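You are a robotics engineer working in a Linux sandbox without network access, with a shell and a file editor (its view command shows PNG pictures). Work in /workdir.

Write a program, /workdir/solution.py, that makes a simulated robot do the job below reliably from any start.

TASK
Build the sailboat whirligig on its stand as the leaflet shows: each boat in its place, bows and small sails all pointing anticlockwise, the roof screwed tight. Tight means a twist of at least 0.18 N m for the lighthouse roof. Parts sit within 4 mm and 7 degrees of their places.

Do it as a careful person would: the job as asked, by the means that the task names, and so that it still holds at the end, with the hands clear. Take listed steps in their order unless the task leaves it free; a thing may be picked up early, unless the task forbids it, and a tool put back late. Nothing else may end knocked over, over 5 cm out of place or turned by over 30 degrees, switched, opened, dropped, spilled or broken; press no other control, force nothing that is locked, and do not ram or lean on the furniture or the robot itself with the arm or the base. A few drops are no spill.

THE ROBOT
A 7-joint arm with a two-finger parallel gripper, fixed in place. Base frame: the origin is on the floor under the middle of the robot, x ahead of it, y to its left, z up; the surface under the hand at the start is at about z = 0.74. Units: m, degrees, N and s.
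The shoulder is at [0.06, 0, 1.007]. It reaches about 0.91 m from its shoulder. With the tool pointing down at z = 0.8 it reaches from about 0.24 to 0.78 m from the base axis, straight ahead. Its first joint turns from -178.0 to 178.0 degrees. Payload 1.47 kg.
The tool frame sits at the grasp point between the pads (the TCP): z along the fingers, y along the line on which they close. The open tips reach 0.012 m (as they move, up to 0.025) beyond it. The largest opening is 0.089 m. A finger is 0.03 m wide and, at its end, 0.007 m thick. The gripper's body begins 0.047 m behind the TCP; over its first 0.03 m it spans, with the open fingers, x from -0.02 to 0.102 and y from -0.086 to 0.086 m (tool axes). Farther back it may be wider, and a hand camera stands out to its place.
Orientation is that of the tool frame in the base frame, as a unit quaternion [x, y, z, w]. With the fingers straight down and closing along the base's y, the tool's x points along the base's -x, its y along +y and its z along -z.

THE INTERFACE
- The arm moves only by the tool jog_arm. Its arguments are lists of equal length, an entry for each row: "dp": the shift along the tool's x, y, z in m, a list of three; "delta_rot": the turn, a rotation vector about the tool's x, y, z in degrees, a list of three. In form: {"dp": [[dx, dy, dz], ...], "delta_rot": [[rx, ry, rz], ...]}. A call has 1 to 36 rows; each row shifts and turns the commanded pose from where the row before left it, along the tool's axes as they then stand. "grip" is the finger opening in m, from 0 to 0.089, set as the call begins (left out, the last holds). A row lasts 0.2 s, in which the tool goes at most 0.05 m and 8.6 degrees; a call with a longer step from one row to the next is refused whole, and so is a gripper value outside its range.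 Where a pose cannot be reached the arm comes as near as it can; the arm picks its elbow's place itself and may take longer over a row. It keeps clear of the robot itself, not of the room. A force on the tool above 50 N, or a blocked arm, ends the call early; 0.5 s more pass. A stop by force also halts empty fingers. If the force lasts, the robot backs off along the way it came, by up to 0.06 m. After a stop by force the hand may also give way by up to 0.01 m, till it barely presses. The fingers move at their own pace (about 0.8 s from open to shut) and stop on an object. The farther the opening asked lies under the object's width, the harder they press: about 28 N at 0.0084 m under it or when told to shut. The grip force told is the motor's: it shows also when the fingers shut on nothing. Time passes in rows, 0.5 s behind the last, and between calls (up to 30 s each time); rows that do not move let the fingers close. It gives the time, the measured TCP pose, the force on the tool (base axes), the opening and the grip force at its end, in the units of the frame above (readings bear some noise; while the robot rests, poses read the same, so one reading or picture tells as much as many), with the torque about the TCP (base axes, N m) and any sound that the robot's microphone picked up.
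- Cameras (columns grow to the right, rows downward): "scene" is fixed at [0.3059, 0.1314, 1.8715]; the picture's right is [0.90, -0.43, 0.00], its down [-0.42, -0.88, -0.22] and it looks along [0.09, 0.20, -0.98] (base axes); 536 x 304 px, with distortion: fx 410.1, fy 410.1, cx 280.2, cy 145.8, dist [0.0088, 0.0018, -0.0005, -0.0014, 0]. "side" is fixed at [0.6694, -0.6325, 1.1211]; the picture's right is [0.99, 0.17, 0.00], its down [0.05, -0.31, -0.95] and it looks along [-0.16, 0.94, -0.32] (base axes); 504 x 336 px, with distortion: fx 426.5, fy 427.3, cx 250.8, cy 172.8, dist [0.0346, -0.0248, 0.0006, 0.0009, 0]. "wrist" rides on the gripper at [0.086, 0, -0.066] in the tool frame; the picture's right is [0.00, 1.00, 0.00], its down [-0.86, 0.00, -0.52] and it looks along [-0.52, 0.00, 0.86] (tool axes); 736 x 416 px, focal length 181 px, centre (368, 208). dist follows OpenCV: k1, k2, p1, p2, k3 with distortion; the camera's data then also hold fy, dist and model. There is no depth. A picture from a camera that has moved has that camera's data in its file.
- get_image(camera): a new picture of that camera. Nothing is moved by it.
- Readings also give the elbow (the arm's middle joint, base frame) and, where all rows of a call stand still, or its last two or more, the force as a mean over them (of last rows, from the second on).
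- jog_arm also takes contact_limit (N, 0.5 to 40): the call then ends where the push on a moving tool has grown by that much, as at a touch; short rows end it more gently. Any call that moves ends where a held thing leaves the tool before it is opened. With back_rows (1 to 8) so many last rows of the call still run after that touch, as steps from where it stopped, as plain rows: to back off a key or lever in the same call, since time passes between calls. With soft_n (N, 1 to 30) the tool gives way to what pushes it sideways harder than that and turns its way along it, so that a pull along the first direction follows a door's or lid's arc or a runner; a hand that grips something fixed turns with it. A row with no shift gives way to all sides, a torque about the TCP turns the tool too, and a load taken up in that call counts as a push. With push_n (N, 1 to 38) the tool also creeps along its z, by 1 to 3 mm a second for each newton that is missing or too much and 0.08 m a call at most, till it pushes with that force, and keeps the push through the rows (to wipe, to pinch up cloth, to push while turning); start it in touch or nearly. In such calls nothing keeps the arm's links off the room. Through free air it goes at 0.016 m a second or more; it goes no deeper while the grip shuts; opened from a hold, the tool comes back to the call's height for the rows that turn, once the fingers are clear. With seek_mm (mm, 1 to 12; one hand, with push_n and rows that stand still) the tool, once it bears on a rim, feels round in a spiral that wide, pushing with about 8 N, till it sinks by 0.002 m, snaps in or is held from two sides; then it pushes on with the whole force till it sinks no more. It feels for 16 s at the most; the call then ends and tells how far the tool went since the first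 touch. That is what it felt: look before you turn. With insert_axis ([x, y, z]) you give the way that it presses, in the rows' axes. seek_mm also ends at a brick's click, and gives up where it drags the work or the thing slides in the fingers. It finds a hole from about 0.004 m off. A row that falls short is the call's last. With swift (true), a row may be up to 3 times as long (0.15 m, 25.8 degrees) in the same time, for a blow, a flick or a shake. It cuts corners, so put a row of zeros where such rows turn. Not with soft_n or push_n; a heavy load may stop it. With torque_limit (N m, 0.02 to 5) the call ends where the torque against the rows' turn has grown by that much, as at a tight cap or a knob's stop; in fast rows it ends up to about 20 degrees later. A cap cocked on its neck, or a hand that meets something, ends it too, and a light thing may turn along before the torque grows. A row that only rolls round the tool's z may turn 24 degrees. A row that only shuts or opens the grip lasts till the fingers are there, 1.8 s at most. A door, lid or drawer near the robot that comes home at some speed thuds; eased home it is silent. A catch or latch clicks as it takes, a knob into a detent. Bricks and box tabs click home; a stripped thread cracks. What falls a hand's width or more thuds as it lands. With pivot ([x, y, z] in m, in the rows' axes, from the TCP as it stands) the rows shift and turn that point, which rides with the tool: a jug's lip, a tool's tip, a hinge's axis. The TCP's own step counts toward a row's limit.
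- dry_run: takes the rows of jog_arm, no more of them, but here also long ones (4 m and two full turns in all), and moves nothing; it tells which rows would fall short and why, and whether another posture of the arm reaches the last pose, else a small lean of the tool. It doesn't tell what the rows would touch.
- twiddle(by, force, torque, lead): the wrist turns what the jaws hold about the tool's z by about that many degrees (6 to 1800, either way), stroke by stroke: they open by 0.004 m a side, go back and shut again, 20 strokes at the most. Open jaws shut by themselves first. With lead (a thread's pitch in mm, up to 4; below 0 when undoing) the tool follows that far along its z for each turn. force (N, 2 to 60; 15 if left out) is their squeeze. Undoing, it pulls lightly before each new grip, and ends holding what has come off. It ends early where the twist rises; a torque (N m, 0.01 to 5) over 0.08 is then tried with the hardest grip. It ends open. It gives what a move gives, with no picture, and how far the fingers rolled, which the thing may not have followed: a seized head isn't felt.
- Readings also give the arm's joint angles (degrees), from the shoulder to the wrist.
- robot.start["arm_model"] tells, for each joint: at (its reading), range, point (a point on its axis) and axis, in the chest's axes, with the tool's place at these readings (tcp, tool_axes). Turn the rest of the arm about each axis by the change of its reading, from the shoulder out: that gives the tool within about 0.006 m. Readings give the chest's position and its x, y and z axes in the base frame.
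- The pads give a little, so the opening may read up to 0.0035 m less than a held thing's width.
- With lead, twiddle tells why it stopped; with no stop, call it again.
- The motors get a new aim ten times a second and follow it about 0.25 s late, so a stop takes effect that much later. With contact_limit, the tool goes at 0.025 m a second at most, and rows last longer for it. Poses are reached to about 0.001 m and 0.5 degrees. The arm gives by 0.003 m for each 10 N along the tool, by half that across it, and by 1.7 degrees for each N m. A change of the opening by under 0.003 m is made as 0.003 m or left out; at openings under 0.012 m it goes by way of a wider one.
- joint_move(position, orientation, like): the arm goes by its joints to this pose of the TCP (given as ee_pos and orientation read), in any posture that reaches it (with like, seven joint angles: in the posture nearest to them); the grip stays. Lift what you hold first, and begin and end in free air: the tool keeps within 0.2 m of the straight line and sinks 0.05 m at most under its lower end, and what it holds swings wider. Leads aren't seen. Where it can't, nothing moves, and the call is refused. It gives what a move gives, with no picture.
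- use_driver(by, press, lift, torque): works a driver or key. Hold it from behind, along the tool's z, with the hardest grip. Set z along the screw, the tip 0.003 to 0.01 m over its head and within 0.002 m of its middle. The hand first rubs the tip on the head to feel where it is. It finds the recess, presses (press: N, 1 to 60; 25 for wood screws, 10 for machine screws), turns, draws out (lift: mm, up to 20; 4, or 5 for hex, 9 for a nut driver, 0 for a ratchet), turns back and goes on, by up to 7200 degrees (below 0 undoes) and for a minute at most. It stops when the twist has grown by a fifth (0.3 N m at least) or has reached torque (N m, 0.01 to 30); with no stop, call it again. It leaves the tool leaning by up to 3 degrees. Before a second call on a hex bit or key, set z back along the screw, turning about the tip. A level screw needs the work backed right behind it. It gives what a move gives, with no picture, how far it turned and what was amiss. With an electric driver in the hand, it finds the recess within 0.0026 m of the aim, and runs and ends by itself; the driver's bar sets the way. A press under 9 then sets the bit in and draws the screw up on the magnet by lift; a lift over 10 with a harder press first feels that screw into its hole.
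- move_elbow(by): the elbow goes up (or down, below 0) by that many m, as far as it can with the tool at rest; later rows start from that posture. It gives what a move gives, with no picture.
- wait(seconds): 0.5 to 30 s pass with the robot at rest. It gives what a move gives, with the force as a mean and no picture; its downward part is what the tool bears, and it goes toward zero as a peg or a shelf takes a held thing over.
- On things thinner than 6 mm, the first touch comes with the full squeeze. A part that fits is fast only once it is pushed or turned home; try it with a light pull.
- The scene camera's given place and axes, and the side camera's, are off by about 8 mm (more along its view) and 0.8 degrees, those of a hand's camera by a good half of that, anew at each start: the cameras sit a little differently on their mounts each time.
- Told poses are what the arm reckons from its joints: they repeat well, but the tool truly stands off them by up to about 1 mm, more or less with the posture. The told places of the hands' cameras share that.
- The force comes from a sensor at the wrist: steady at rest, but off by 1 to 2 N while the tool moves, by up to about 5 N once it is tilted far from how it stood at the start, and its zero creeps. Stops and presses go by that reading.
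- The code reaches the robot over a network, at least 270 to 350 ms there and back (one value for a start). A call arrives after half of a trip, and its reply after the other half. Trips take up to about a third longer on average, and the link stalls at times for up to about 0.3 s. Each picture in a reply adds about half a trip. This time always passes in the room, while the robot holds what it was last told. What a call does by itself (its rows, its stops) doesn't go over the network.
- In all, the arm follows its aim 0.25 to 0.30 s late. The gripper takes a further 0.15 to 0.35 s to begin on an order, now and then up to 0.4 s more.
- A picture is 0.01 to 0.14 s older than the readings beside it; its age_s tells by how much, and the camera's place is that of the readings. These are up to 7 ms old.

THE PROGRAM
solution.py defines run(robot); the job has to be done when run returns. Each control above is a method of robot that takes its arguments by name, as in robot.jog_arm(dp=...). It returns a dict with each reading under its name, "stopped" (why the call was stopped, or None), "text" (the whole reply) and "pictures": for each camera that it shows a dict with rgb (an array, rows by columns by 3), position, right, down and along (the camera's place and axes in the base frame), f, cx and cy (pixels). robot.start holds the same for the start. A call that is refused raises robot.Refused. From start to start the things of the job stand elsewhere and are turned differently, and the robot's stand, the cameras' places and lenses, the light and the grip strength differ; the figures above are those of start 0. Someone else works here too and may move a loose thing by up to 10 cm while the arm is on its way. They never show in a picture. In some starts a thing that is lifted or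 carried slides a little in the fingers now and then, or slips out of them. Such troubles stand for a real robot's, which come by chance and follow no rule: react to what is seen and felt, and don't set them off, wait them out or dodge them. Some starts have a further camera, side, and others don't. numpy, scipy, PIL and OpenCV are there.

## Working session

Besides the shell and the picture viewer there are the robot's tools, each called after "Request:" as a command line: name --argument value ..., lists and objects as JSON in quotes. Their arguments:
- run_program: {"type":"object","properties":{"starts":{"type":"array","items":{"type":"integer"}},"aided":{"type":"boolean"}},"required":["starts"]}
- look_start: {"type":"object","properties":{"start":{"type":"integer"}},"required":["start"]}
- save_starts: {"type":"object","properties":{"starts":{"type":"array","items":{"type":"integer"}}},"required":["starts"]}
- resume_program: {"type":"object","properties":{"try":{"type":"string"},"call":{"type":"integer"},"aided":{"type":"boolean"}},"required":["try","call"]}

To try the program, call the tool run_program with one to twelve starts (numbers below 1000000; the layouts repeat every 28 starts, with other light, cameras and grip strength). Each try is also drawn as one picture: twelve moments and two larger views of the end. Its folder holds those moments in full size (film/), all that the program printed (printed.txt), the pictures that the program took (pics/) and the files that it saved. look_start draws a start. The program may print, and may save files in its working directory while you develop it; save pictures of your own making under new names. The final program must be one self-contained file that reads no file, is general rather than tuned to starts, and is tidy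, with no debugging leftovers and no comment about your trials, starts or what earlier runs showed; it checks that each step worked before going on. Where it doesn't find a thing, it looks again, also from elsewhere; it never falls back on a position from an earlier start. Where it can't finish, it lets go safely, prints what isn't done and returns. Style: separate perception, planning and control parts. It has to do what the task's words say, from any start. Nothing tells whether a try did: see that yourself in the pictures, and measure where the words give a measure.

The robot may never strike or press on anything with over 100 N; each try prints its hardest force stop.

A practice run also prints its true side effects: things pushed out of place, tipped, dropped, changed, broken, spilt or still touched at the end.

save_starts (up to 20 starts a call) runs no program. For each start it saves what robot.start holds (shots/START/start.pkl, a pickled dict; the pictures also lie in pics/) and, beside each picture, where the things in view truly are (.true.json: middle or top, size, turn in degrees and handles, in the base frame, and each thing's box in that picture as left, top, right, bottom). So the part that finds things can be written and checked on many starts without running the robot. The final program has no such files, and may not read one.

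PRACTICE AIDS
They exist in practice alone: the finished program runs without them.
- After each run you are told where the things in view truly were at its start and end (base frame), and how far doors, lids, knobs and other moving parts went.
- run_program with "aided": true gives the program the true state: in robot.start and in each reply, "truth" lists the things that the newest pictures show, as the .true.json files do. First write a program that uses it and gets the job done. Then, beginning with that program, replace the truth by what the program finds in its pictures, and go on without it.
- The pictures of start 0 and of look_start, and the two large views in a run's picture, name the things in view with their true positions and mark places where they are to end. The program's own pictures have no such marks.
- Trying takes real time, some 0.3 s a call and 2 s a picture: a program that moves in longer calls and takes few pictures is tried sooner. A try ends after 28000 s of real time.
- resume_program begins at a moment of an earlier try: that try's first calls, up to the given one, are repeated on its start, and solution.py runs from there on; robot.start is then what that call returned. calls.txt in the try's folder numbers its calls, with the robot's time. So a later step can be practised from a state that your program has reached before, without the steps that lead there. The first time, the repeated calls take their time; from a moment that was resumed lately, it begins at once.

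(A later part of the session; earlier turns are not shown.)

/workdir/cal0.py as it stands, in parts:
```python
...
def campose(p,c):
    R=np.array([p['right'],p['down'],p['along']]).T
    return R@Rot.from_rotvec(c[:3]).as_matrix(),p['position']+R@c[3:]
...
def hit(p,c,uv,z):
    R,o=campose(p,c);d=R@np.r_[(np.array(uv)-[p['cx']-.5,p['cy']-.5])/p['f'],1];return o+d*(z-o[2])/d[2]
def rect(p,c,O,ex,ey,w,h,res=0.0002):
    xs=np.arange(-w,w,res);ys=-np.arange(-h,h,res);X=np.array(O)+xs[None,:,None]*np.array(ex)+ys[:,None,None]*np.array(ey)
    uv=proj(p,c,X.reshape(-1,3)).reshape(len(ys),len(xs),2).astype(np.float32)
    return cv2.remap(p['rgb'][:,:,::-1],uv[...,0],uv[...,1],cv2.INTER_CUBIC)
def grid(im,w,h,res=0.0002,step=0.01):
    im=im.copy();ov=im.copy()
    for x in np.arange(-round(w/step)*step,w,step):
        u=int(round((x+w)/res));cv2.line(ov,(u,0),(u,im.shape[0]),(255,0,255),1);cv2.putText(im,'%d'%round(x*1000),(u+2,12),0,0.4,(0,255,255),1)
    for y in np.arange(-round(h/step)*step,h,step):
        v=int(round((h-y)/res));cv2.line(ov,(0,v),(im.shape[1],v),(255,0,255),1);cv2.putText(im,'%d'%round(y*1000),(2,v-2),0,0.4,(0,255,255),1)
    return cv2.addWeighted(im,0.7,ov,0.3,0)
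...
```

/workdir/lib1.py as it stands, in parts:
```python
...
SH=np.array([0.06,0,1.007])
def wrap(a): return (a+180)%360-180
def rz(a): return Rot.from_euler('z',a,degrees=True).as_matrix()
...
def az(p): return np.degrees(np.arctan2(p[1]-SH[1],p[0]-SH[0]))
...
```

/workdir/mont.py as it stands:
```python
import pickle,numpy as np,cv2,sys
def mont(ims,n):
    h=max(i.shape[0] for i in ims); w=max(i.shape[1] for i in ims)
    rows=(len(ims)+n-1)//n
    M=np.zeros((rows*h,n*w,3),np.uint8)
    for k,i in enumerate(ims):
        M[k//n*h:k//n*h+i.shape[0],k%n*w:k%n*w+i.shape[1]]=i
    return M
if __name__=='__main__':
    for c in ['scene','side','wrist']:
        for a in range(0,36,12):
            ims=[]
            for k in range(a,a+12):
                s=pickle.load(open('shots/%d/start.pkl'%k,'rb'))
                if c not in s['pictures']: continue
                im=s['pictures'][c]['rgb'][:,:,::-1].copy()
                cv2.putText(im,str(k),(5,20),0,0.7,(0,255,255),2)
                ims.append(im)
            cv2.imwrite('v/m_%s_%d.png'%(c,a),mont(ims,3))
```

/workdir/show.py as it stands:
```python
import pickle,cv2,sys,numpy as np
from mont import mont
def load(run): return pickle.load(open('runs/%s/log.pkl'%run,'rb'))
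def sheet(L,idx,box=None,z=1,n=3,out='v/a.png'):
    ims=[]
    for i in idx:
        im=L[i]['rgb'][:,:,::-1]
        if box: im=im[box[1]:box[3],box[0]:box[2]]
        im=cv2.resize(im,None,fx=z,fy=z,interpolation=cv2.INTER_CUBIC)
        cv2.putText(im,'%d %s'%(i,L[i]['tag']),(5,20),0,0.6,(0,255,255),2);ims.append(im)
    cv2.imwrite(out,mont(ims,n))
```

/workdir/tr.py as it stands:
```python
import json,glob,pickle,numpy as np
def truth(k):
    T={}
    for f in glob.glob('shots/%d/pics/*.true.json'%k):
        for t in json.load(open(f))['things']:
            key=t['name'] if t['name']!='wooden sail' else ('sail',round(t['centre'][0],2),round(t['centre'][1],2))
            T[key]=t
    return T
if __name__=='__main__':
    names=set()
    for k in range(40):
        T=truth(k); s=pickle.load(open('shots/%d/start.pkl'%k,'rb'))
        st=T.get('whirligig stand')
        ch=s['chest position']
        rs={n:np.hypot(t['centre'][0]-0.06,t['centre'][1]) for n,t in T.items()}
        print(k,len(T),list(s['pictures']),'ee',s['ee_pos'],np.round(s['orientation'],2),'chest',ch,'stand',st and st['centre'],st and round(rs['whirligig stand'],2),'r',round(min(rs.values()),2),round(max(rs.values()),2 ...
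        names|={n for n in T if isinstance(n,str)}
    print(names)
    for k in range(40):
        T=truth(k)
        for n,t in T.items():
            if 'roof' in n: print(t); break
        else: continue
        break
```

View /workdir/v/a.png

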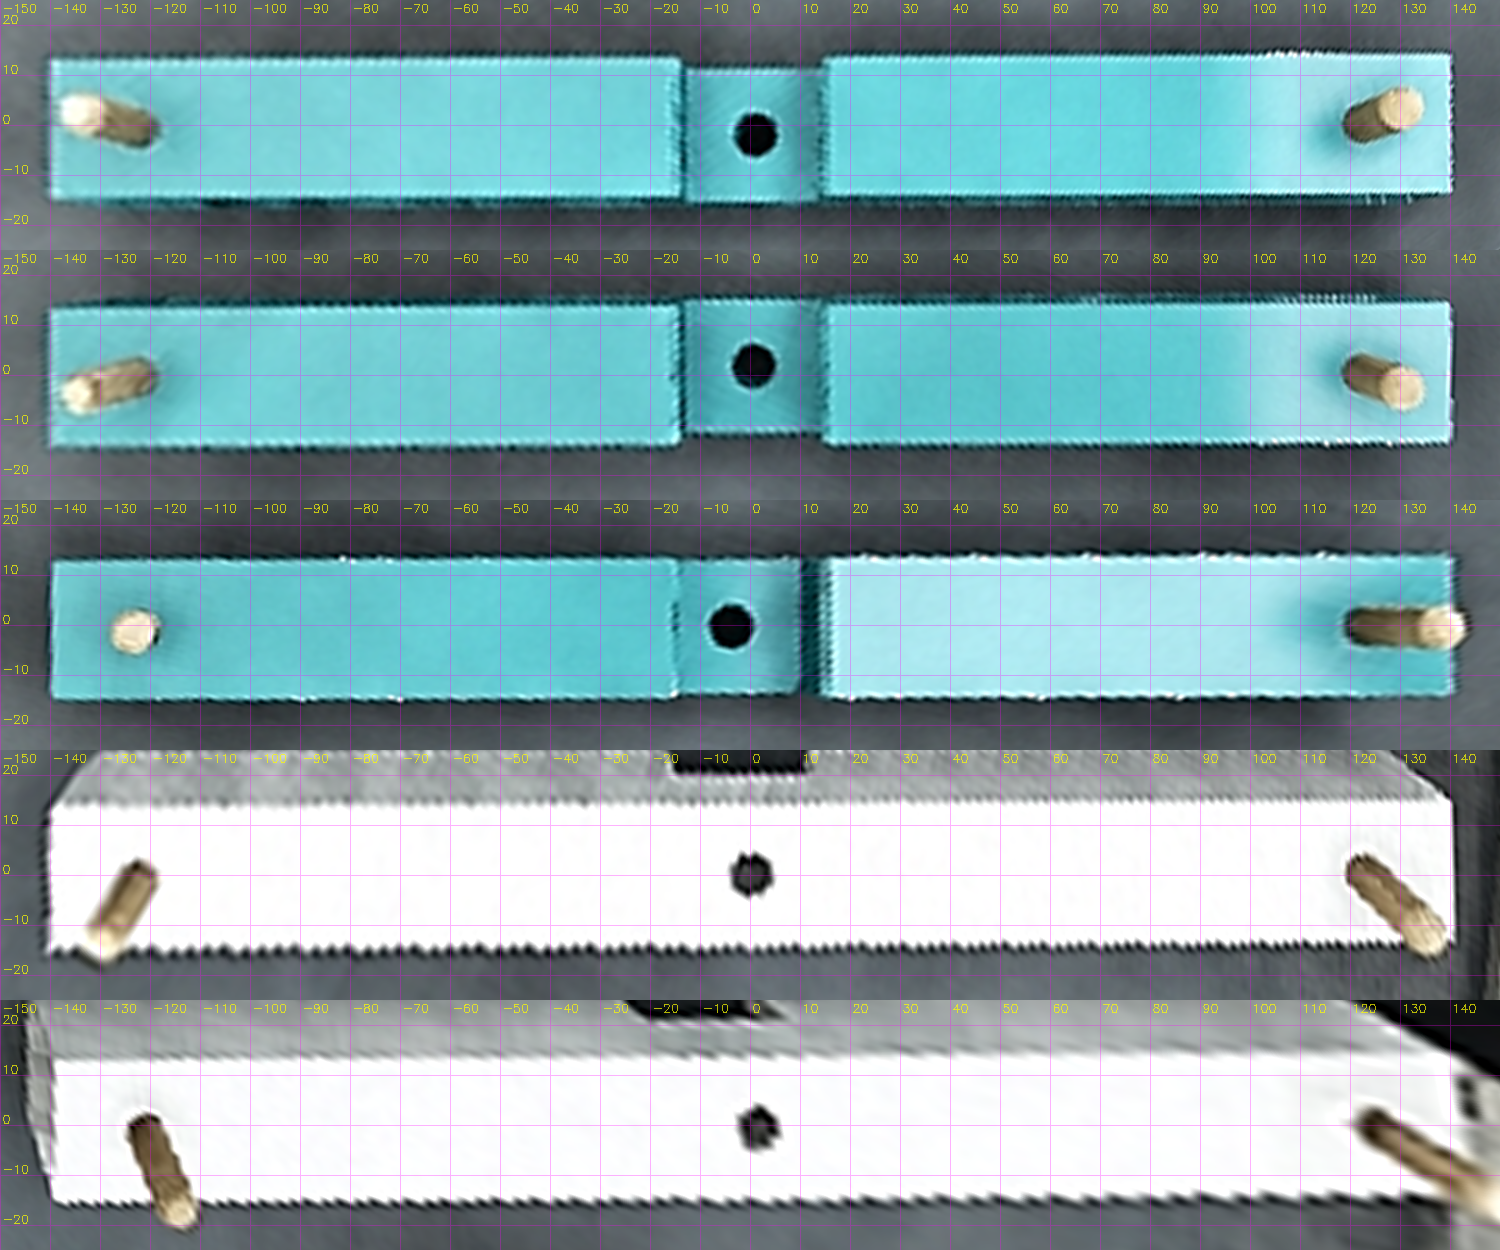

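View /workdir/v/b.png

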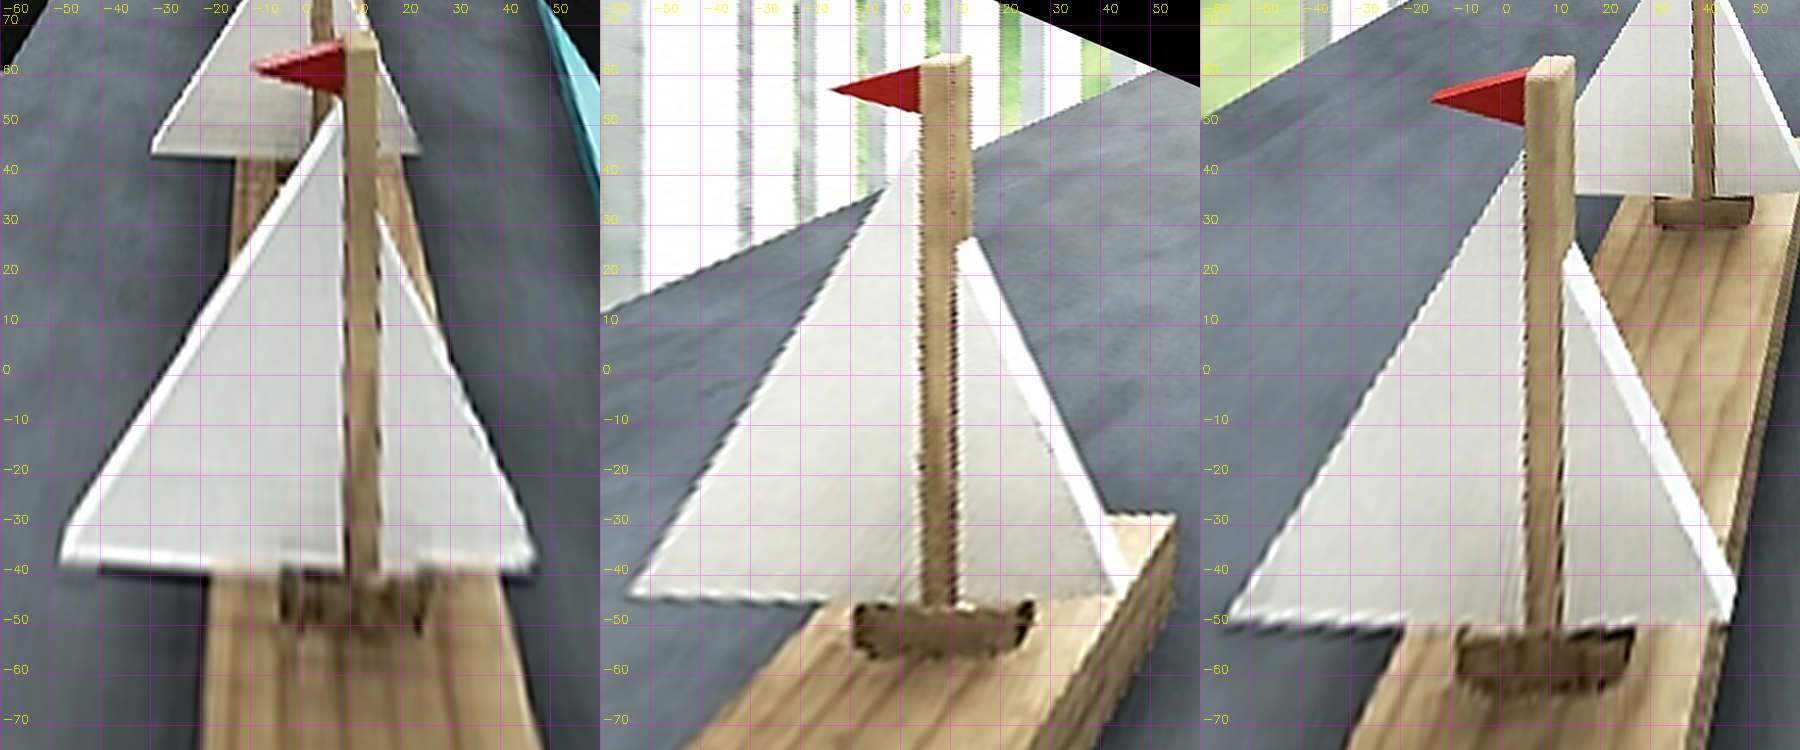

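```bash
cd /workdir; cat > m2.py <<'EOF'
from cal0 import *
L=load('005_start9');c=np.load('c9.npy')
def side(i,X,w,h,res):
    R,o=campose(L[i],c);v=np.array(X)-o;v[2]=0;v/=np.linalg.norm(v);ex=np.cross(v,[0,0,1])
    return grid(rect(L[i],c,X,ex,[0,0,1],w,h,res),w,h,res)
ims=[side(i,[0.315,0.274,0.92],0.015,0.025,0.0001) for i in (17,18,19,20,23)]
X=(hit(L[11],c,(258+(728-440)/2,100+(675-360)/2),0.752));print(X)
ims2=[side(i,[X[0],X[1],0.76],0.03,0.04,0.00015) for i in (11,21,19,13)]
cv2.imwrite('v/a.png',mont([mont(ims,5),mont(ims2,4),mont([side(21,[0.315,0.274,0.78],0.08,0.055,0.0002),side(23,[0.315,0.274,0.78],0.08,0.055,0.0002)],2)],1))
EOF
python3 m2.py
```

```text
[0.54803692 0.34574443 0.752     ]
```

View /workdir/v/a.png

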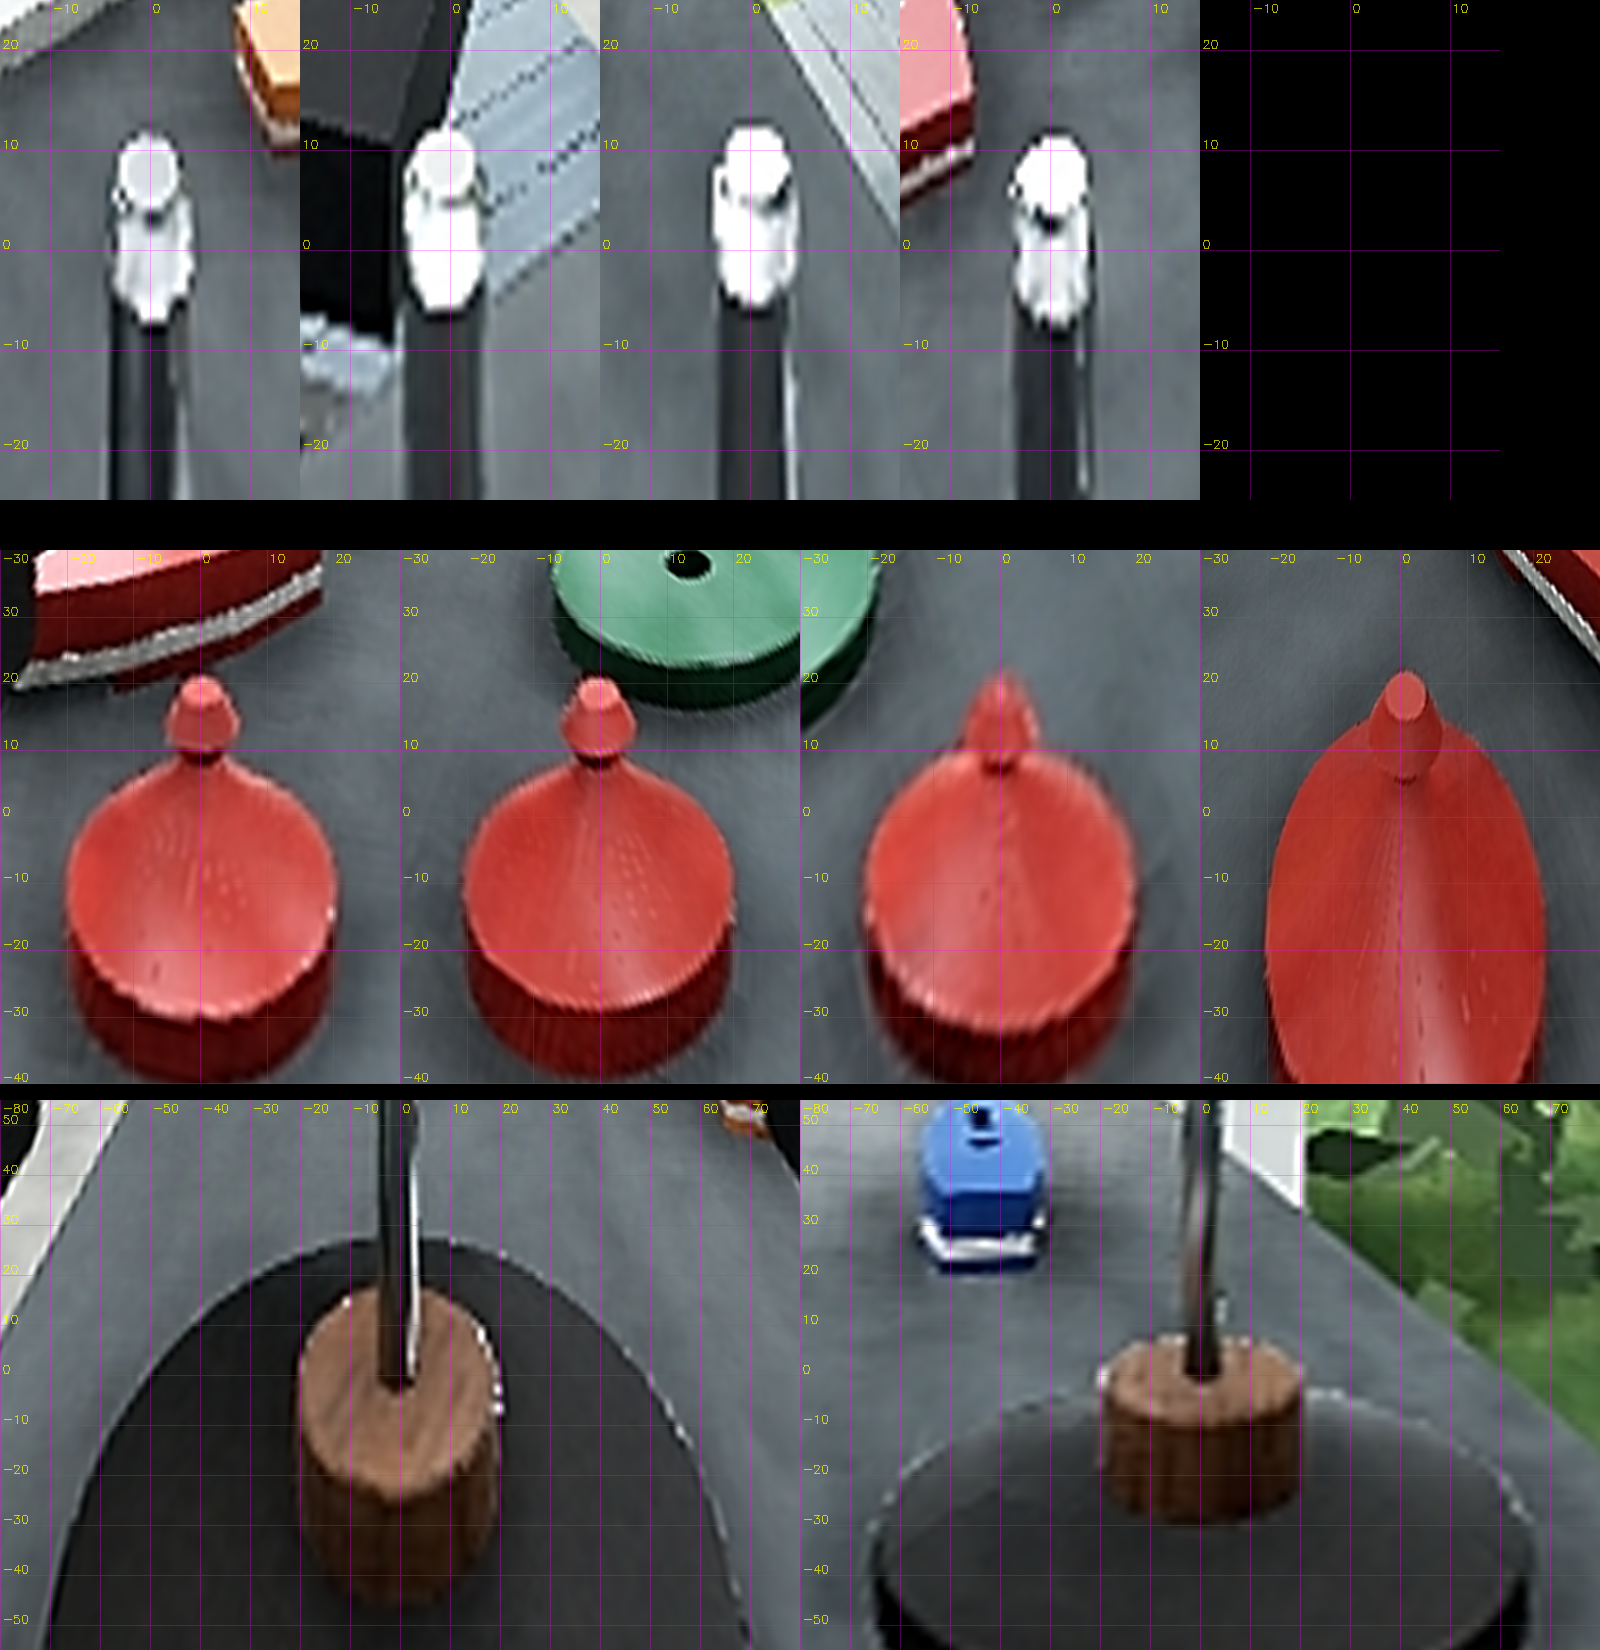

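```bash
cd /workdir; cat > lay.py <<'EOF'
from tr import *
import cv2
from mont import mont
from lib1 import *
ims=[]
for k in range(28):
    T=truth(k);st=np.array(T['whirligig stand']['centre'])
    sails=sorted([t for n,t in T.items() if not isinstance(n,str)],key=lambda t:np.hypot(t['centre'][0]-.06,t['centre'][1]))
    out=[]
    for t in sails:
        c=np.array(t['centre']);y=t['yaw'];m=c+rz(y)@[0.01,0,0];r=np.hypot(*(m-SH)[:2]);out.append('%.3f/%3d'%(r,wrap(2*(az(m)-y-90))/2))
    near=sorted([(np.hypot(*(np.array(t['centre'])-st)[:2]),n) for n,t in T.items() if isinstance(n,str) and 'stand' not in n and 'arm' not in n])
    far=[(n.split()[0],round(np.hypot(t['centre'][0]-.06,t['centre'][1]),2)) for n,t in T.items() if isinstance(n,str) and np.hypot(t['centre'][0]-.06,t['centre'][1])>0.70]
    print(k,'st %.2f'%np.hypot(st[0]-.06,st[1]),out[0],out[3],{t['yaw'] for t in sails},[(round(d,2).item(),n.split()[0]) for d,n in near[:3]],[(a,float(b)) for a,b in far])
    im=np.full((300,270,3),60,np.uint8)
    a0=az(st)
    def P(X): 
        v=rz(90-a0)@(np.array(X)-SH); return (int(135+v[0]*230),int(270-v[1]*270*230/270))
    cv2.circle(im,P(SH),int(.72*230),(90,90,90));cv2.circle(im,P(st),int(.155*230),(120,120,120))
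    for n,t in T.items():
        col={'red':(0,0,255),'blue':(255,80,0),'orange':(0,140,255),'green':(0,200,0),'teal':(200,200,0),'white':(255,255,255),'black':(0,0,0),'brass':(80,200,220),'gallery':(80,140,0),'lantern':(0,255,255),'whirligig':(20,20,20),'wooden':(200,220,255)}[t['name'].split()[0]]
        sx,sy,_=t['size']
        if sx==sy: cv2.circle(im,P(t['centre']),int(sx/2*230),col,-1)
        else: cv2.fillPoly(im,[np.array([P(t['centre']+rz(t['yaw'])@[a*sx/2,b*sy/2,0]) for a,b in((1,1),(1,-1),(-1,-1),(-1,1))])],col)
    cv2.putText(im,str(k),(5,20),0,0.6,(0,255,255),1);im[-1]=0;im[:,-1]=0;ims.append(im[40:])
cv2.imwrite('v/a.png',mont(ims,6))
EOF
python3 lay.py
```

```text
0 st 0.46 0.523/ 24 0.719/ 17 {-31.0} [(0.15, 'orange'), (0.24, 'green'), (0.26, 'white')] [('brass', 0.74), ('black', 0.8)]
1 st 0.49 0.472/ 33 0.658/ 23 {-79.0} [(0.18, 'brass'), (0.18, 'orange'), (0.19, 'gallery')] [('green', 0.75), ('white', 0.74)]
2 st 0.53 0.450/ 23 0.648/ 16 {-78.0} [(0.16, 'gallery'), (0.31, 'green'), (0.32, 'red')] [('brass', 0.77), ('white', 0.73), ('black', 0.76)]
3 st 0.50 0.404/ 55 0.551/ 37 {-95.0} [(0.16, 'green'), (0.23, 'brass'), (0.31, 'white')] [('black', 0.83)]
4 st 0.32 0.565/ 74 0.653/ 56 {-113.0} [(0.18, 'brass'), (0.31, 'orange'), (0.34, 'white')] [('green', 0.75)]
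5 st 0.50 0.478/ 34 0.661/ 24 {-34.0} [(0.13, 'lantern'), (0.18, 'red'), (0.19, 'white')] [('brass', 0.75), ('teal', 0.74), ('black', 0.71)]
6 st 0.43 0.532/  9 0.739/  7 {-62.0} [(0.14, 'white'), (0.21, 'red'), (0.27, 'gallery')] [('green', 0.75)]
7 st 0.44 0.545/ 22 0.743/ 16 {-33.0} [(0.14, 'orange'), (0.16, 'black'), (0.17, 'green')] [('blue', 0.79), ('white', 0.72)]
8 st 0.38 0.574/ 79 0.646/ 60 {-110.0} [(0.13, 'green'), (0.24, 'orange'), (0.24, 'white')] [('black', 0.73)]
9 st 0.37 0.599/ 26 0.791/ 19 {-26.0} [(0.21, 'red'), (0.21, 'orange'), (0.23, 'blue')] [('brass', 0.81)]
10 st 0.47 0.496/ 60 0.625/ 43 {-98.0} [(0.17, 'brass'), (0.17, 'orange'), (0.19, 'gallery')] [('lantern', 0.71)]
11 st 0.64 0.499/ 47 0.658/ 33 {-48.0} [(0.15, 'red'), (0.16, 'white'), (0.18, 'lantern')] [('brass', 0.76), ('black', 0.73)]
12 st 0.51 0.591/ 43 0.757/ 32 {-50.0} [(0.14, 'orange'), (0.18, 'black'), (0.18, 'brass')] [('white', 0.75), ('gallery', 0.73)]
13 st 0.58 0.540/ 22 0.738/ 16 {-70.0} [(0.22, 'gallery'), (0.31, 'orange'), (0.31, 'lantern')] [('brass', 0.77)]
14 st 0.47 0.533/ 45 0.696/ 33 {-85.0} [(0.16, 'brass'), (0.16, 'white'), (0.17, 'red')] [('lantern', 0.73)]
15 st 0.48 0.526/ 70 0.630/ 51 {-110.0} [(0.15, 'brass'), (0.16, 'green'), (0.21, 'orange')] [('black', 0.7)]
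16 st 0.34 0.400/ 42 0.571/ 28 {-84.0} [(0.17, 'gallery'), (0.25, 'red'), (0.29, 'orange')] [('green', 0.73), ('white', 0.71), ('black', 0.85)]
17 st 0.45 0.586/ 41 0.757/ 30 {-83.0} [(0.12, 'orange'), (0.12, 'lantern'), (0.14, 'red')] []
18 st 0.63 0.536/ 74 0.624/ 55 {-70.0} [(0.18, 'orange'), (0.18, 'black'), (0.2, 'gallery')] [('white', 0.74), ('lantern', 0.76)]
19 st 0.37 0.586/ 56 0.725/ 42 {-99.0} [(0.15, 'gallery'), (0.19, 'orange'), (0.28, 'brass')] []
20 st 0.58 0.514/ 25 0.708/ 18 {-39.0} [(0.21, 'black'), (0.22, 'orange'), (0.25, 'red')] [('white', 0.72), ('gallery', 0.79), ('lantern', 0.81)]
21 st 0.55 0.482/ 61 0.610/ 44 {-63.0} [(0.16, 'orange'), (0.23, 'black'), (0.27, 'lantern')] [('brass', 0.83), ('teal', 0.78), ('gallery', 0.71)]
22 st 0.52 0.612/ 64 0.727/ 49 {-63.0} [(0.19, 'lantern'), (0.21, 'gallery'), (0.21, 'brass')] [('black', 0.84)]
23 st 0.65 0.599/ 50 0.750/ 37 {-40.0} [(0.18, 'white'), (0.2, 'green'), (0.22, 'brass')] [('white', 0.7)]
24 st 0.33 0.392/ 44 0.561/ 29 {-91.0} [(0.18, 'red'), (0.21, 'white'), (0.27, 'orange')] [('green', 0.75), ('lantern', 0.79)]
25 st 0.48 0.665/ 76 0.742/ 60 {-111.0} [(0.15, 'gallery'), (0.15, 'black'), (0.15, 'red')] [('lantern', 0.71)]
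26 st 0.62 0.568/ 42 0.737/ 31 {-81.0} [(0.16, 'white'), (0.18, 'brass'), (0.26, 'gallery')] [('black', 0.71)]
27 st 0.49 0.563/ 35 0.742/ 26 {-34.0} [(0.15, 'red'), (0.16, 'white'), (0.17, 'brass')] [('black', 0.8), ('gallery', 0.74)]
```

View /workdir/v/a.png

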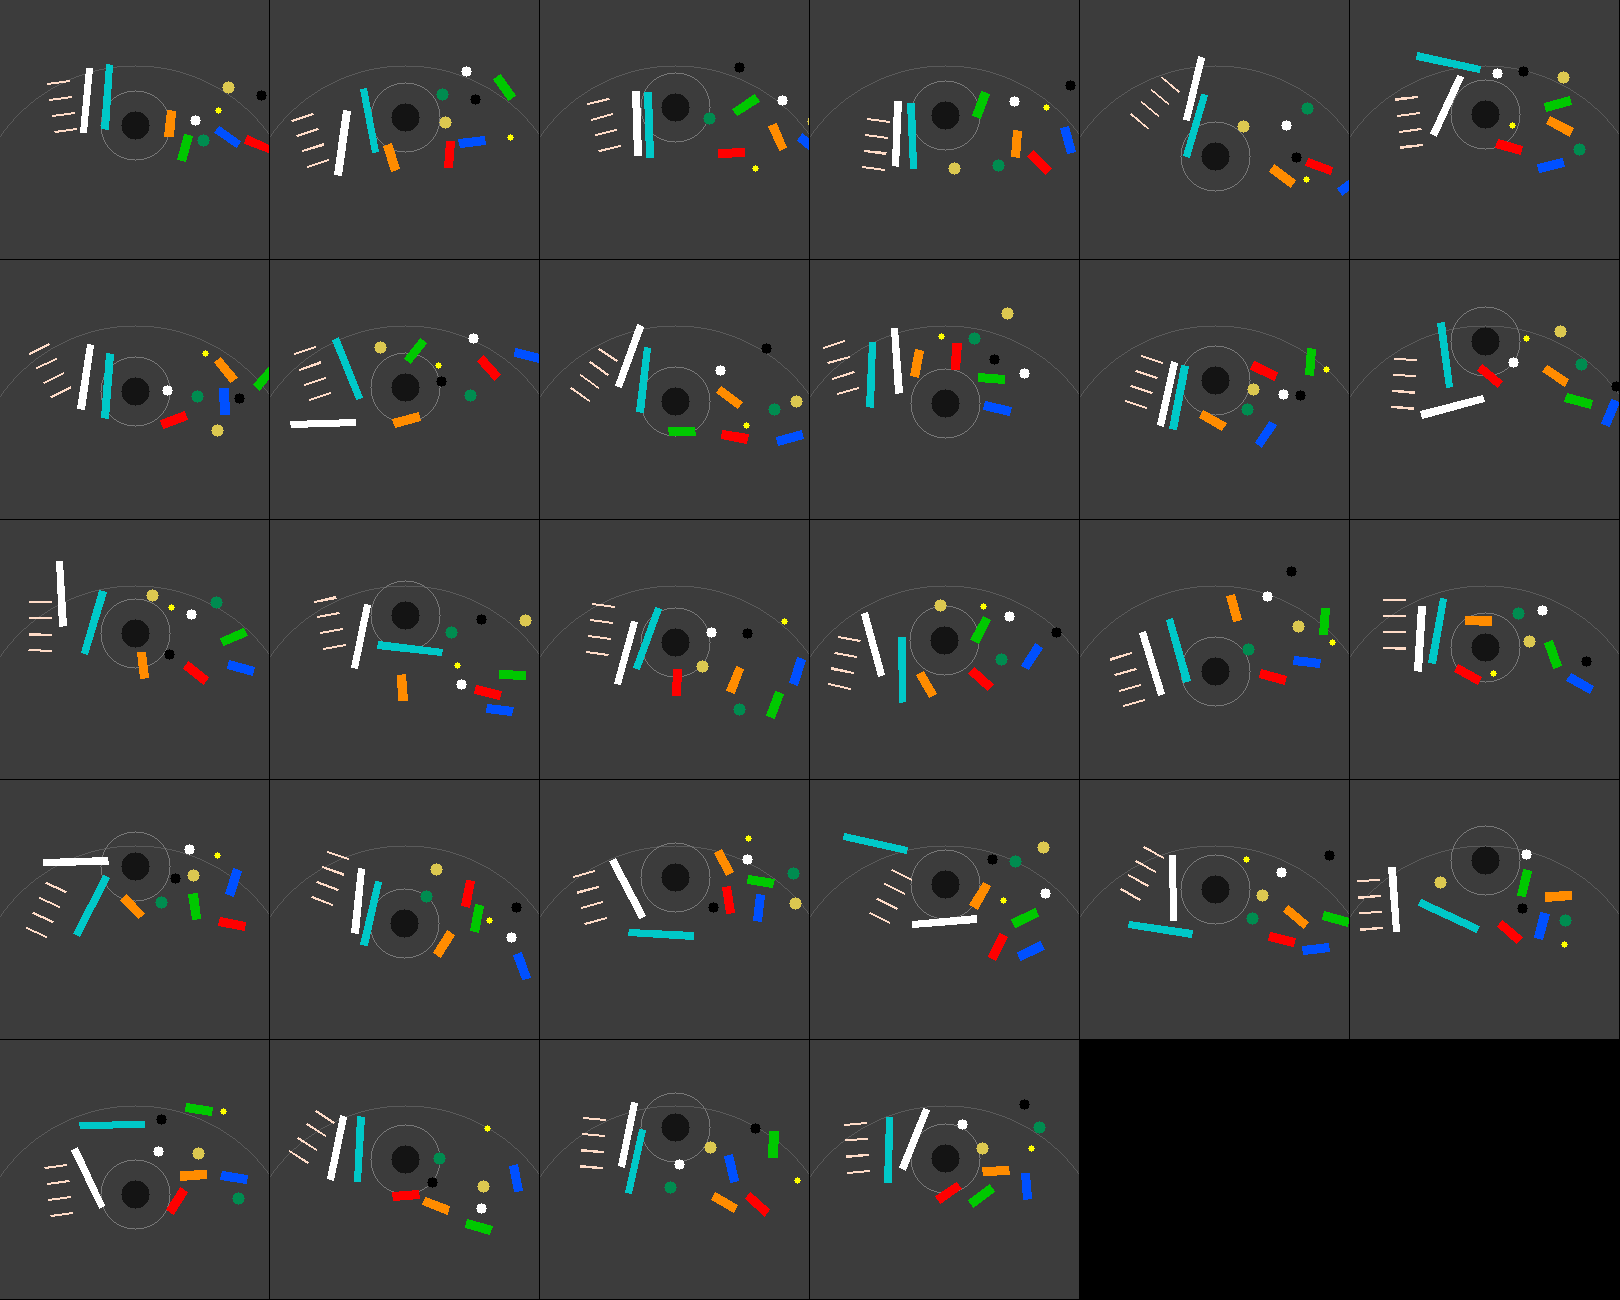

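```bash
cd /workdir; cat > m3.py <<'EOF'
from cal0 import *
import json
L=load('005_start9');c=np.load('c9.npy')
ims=[]
for i in (28,29,30,31):
    p=L[i];r=p['reading'];R=Rot.from_quat(r['orientation']).as_matrix();O=np.array(r['ee_pos'])
    ims.append(grid(rect(p,c,O+R@[0.015,0,-0.015],R[:,1],-R[:,2],0.09,0.045,0.0002),0.09,0.045,0.0002))
    print(r['gripper_width'])
ims2=[]
for f,q,ax in [('029',[0,1,0,0],0)]:
    p=json.load(open('runs/004_start0/pics/%s_side.json'%f));p['rgb']=cv2.imread('runs/004_start0/pics/%s_side.png'%f)[:,:,::-1];p['position']=np.array(p['position'])
    ims.append(grid(rect(p,np.zeros(6),[0.5,0.1,1.02],[1,0,0],[0,0,1],0.15,0.09,0.0004),0.15,0.09,0.0004))
ims.append(L[30]['rgb'][:,:,::-1])
cv2.imwrite('v/a.png',mont(ims,2))
EOF
python3 m3.py
```

```text
0.0888
0.056
0.03
0.004
```

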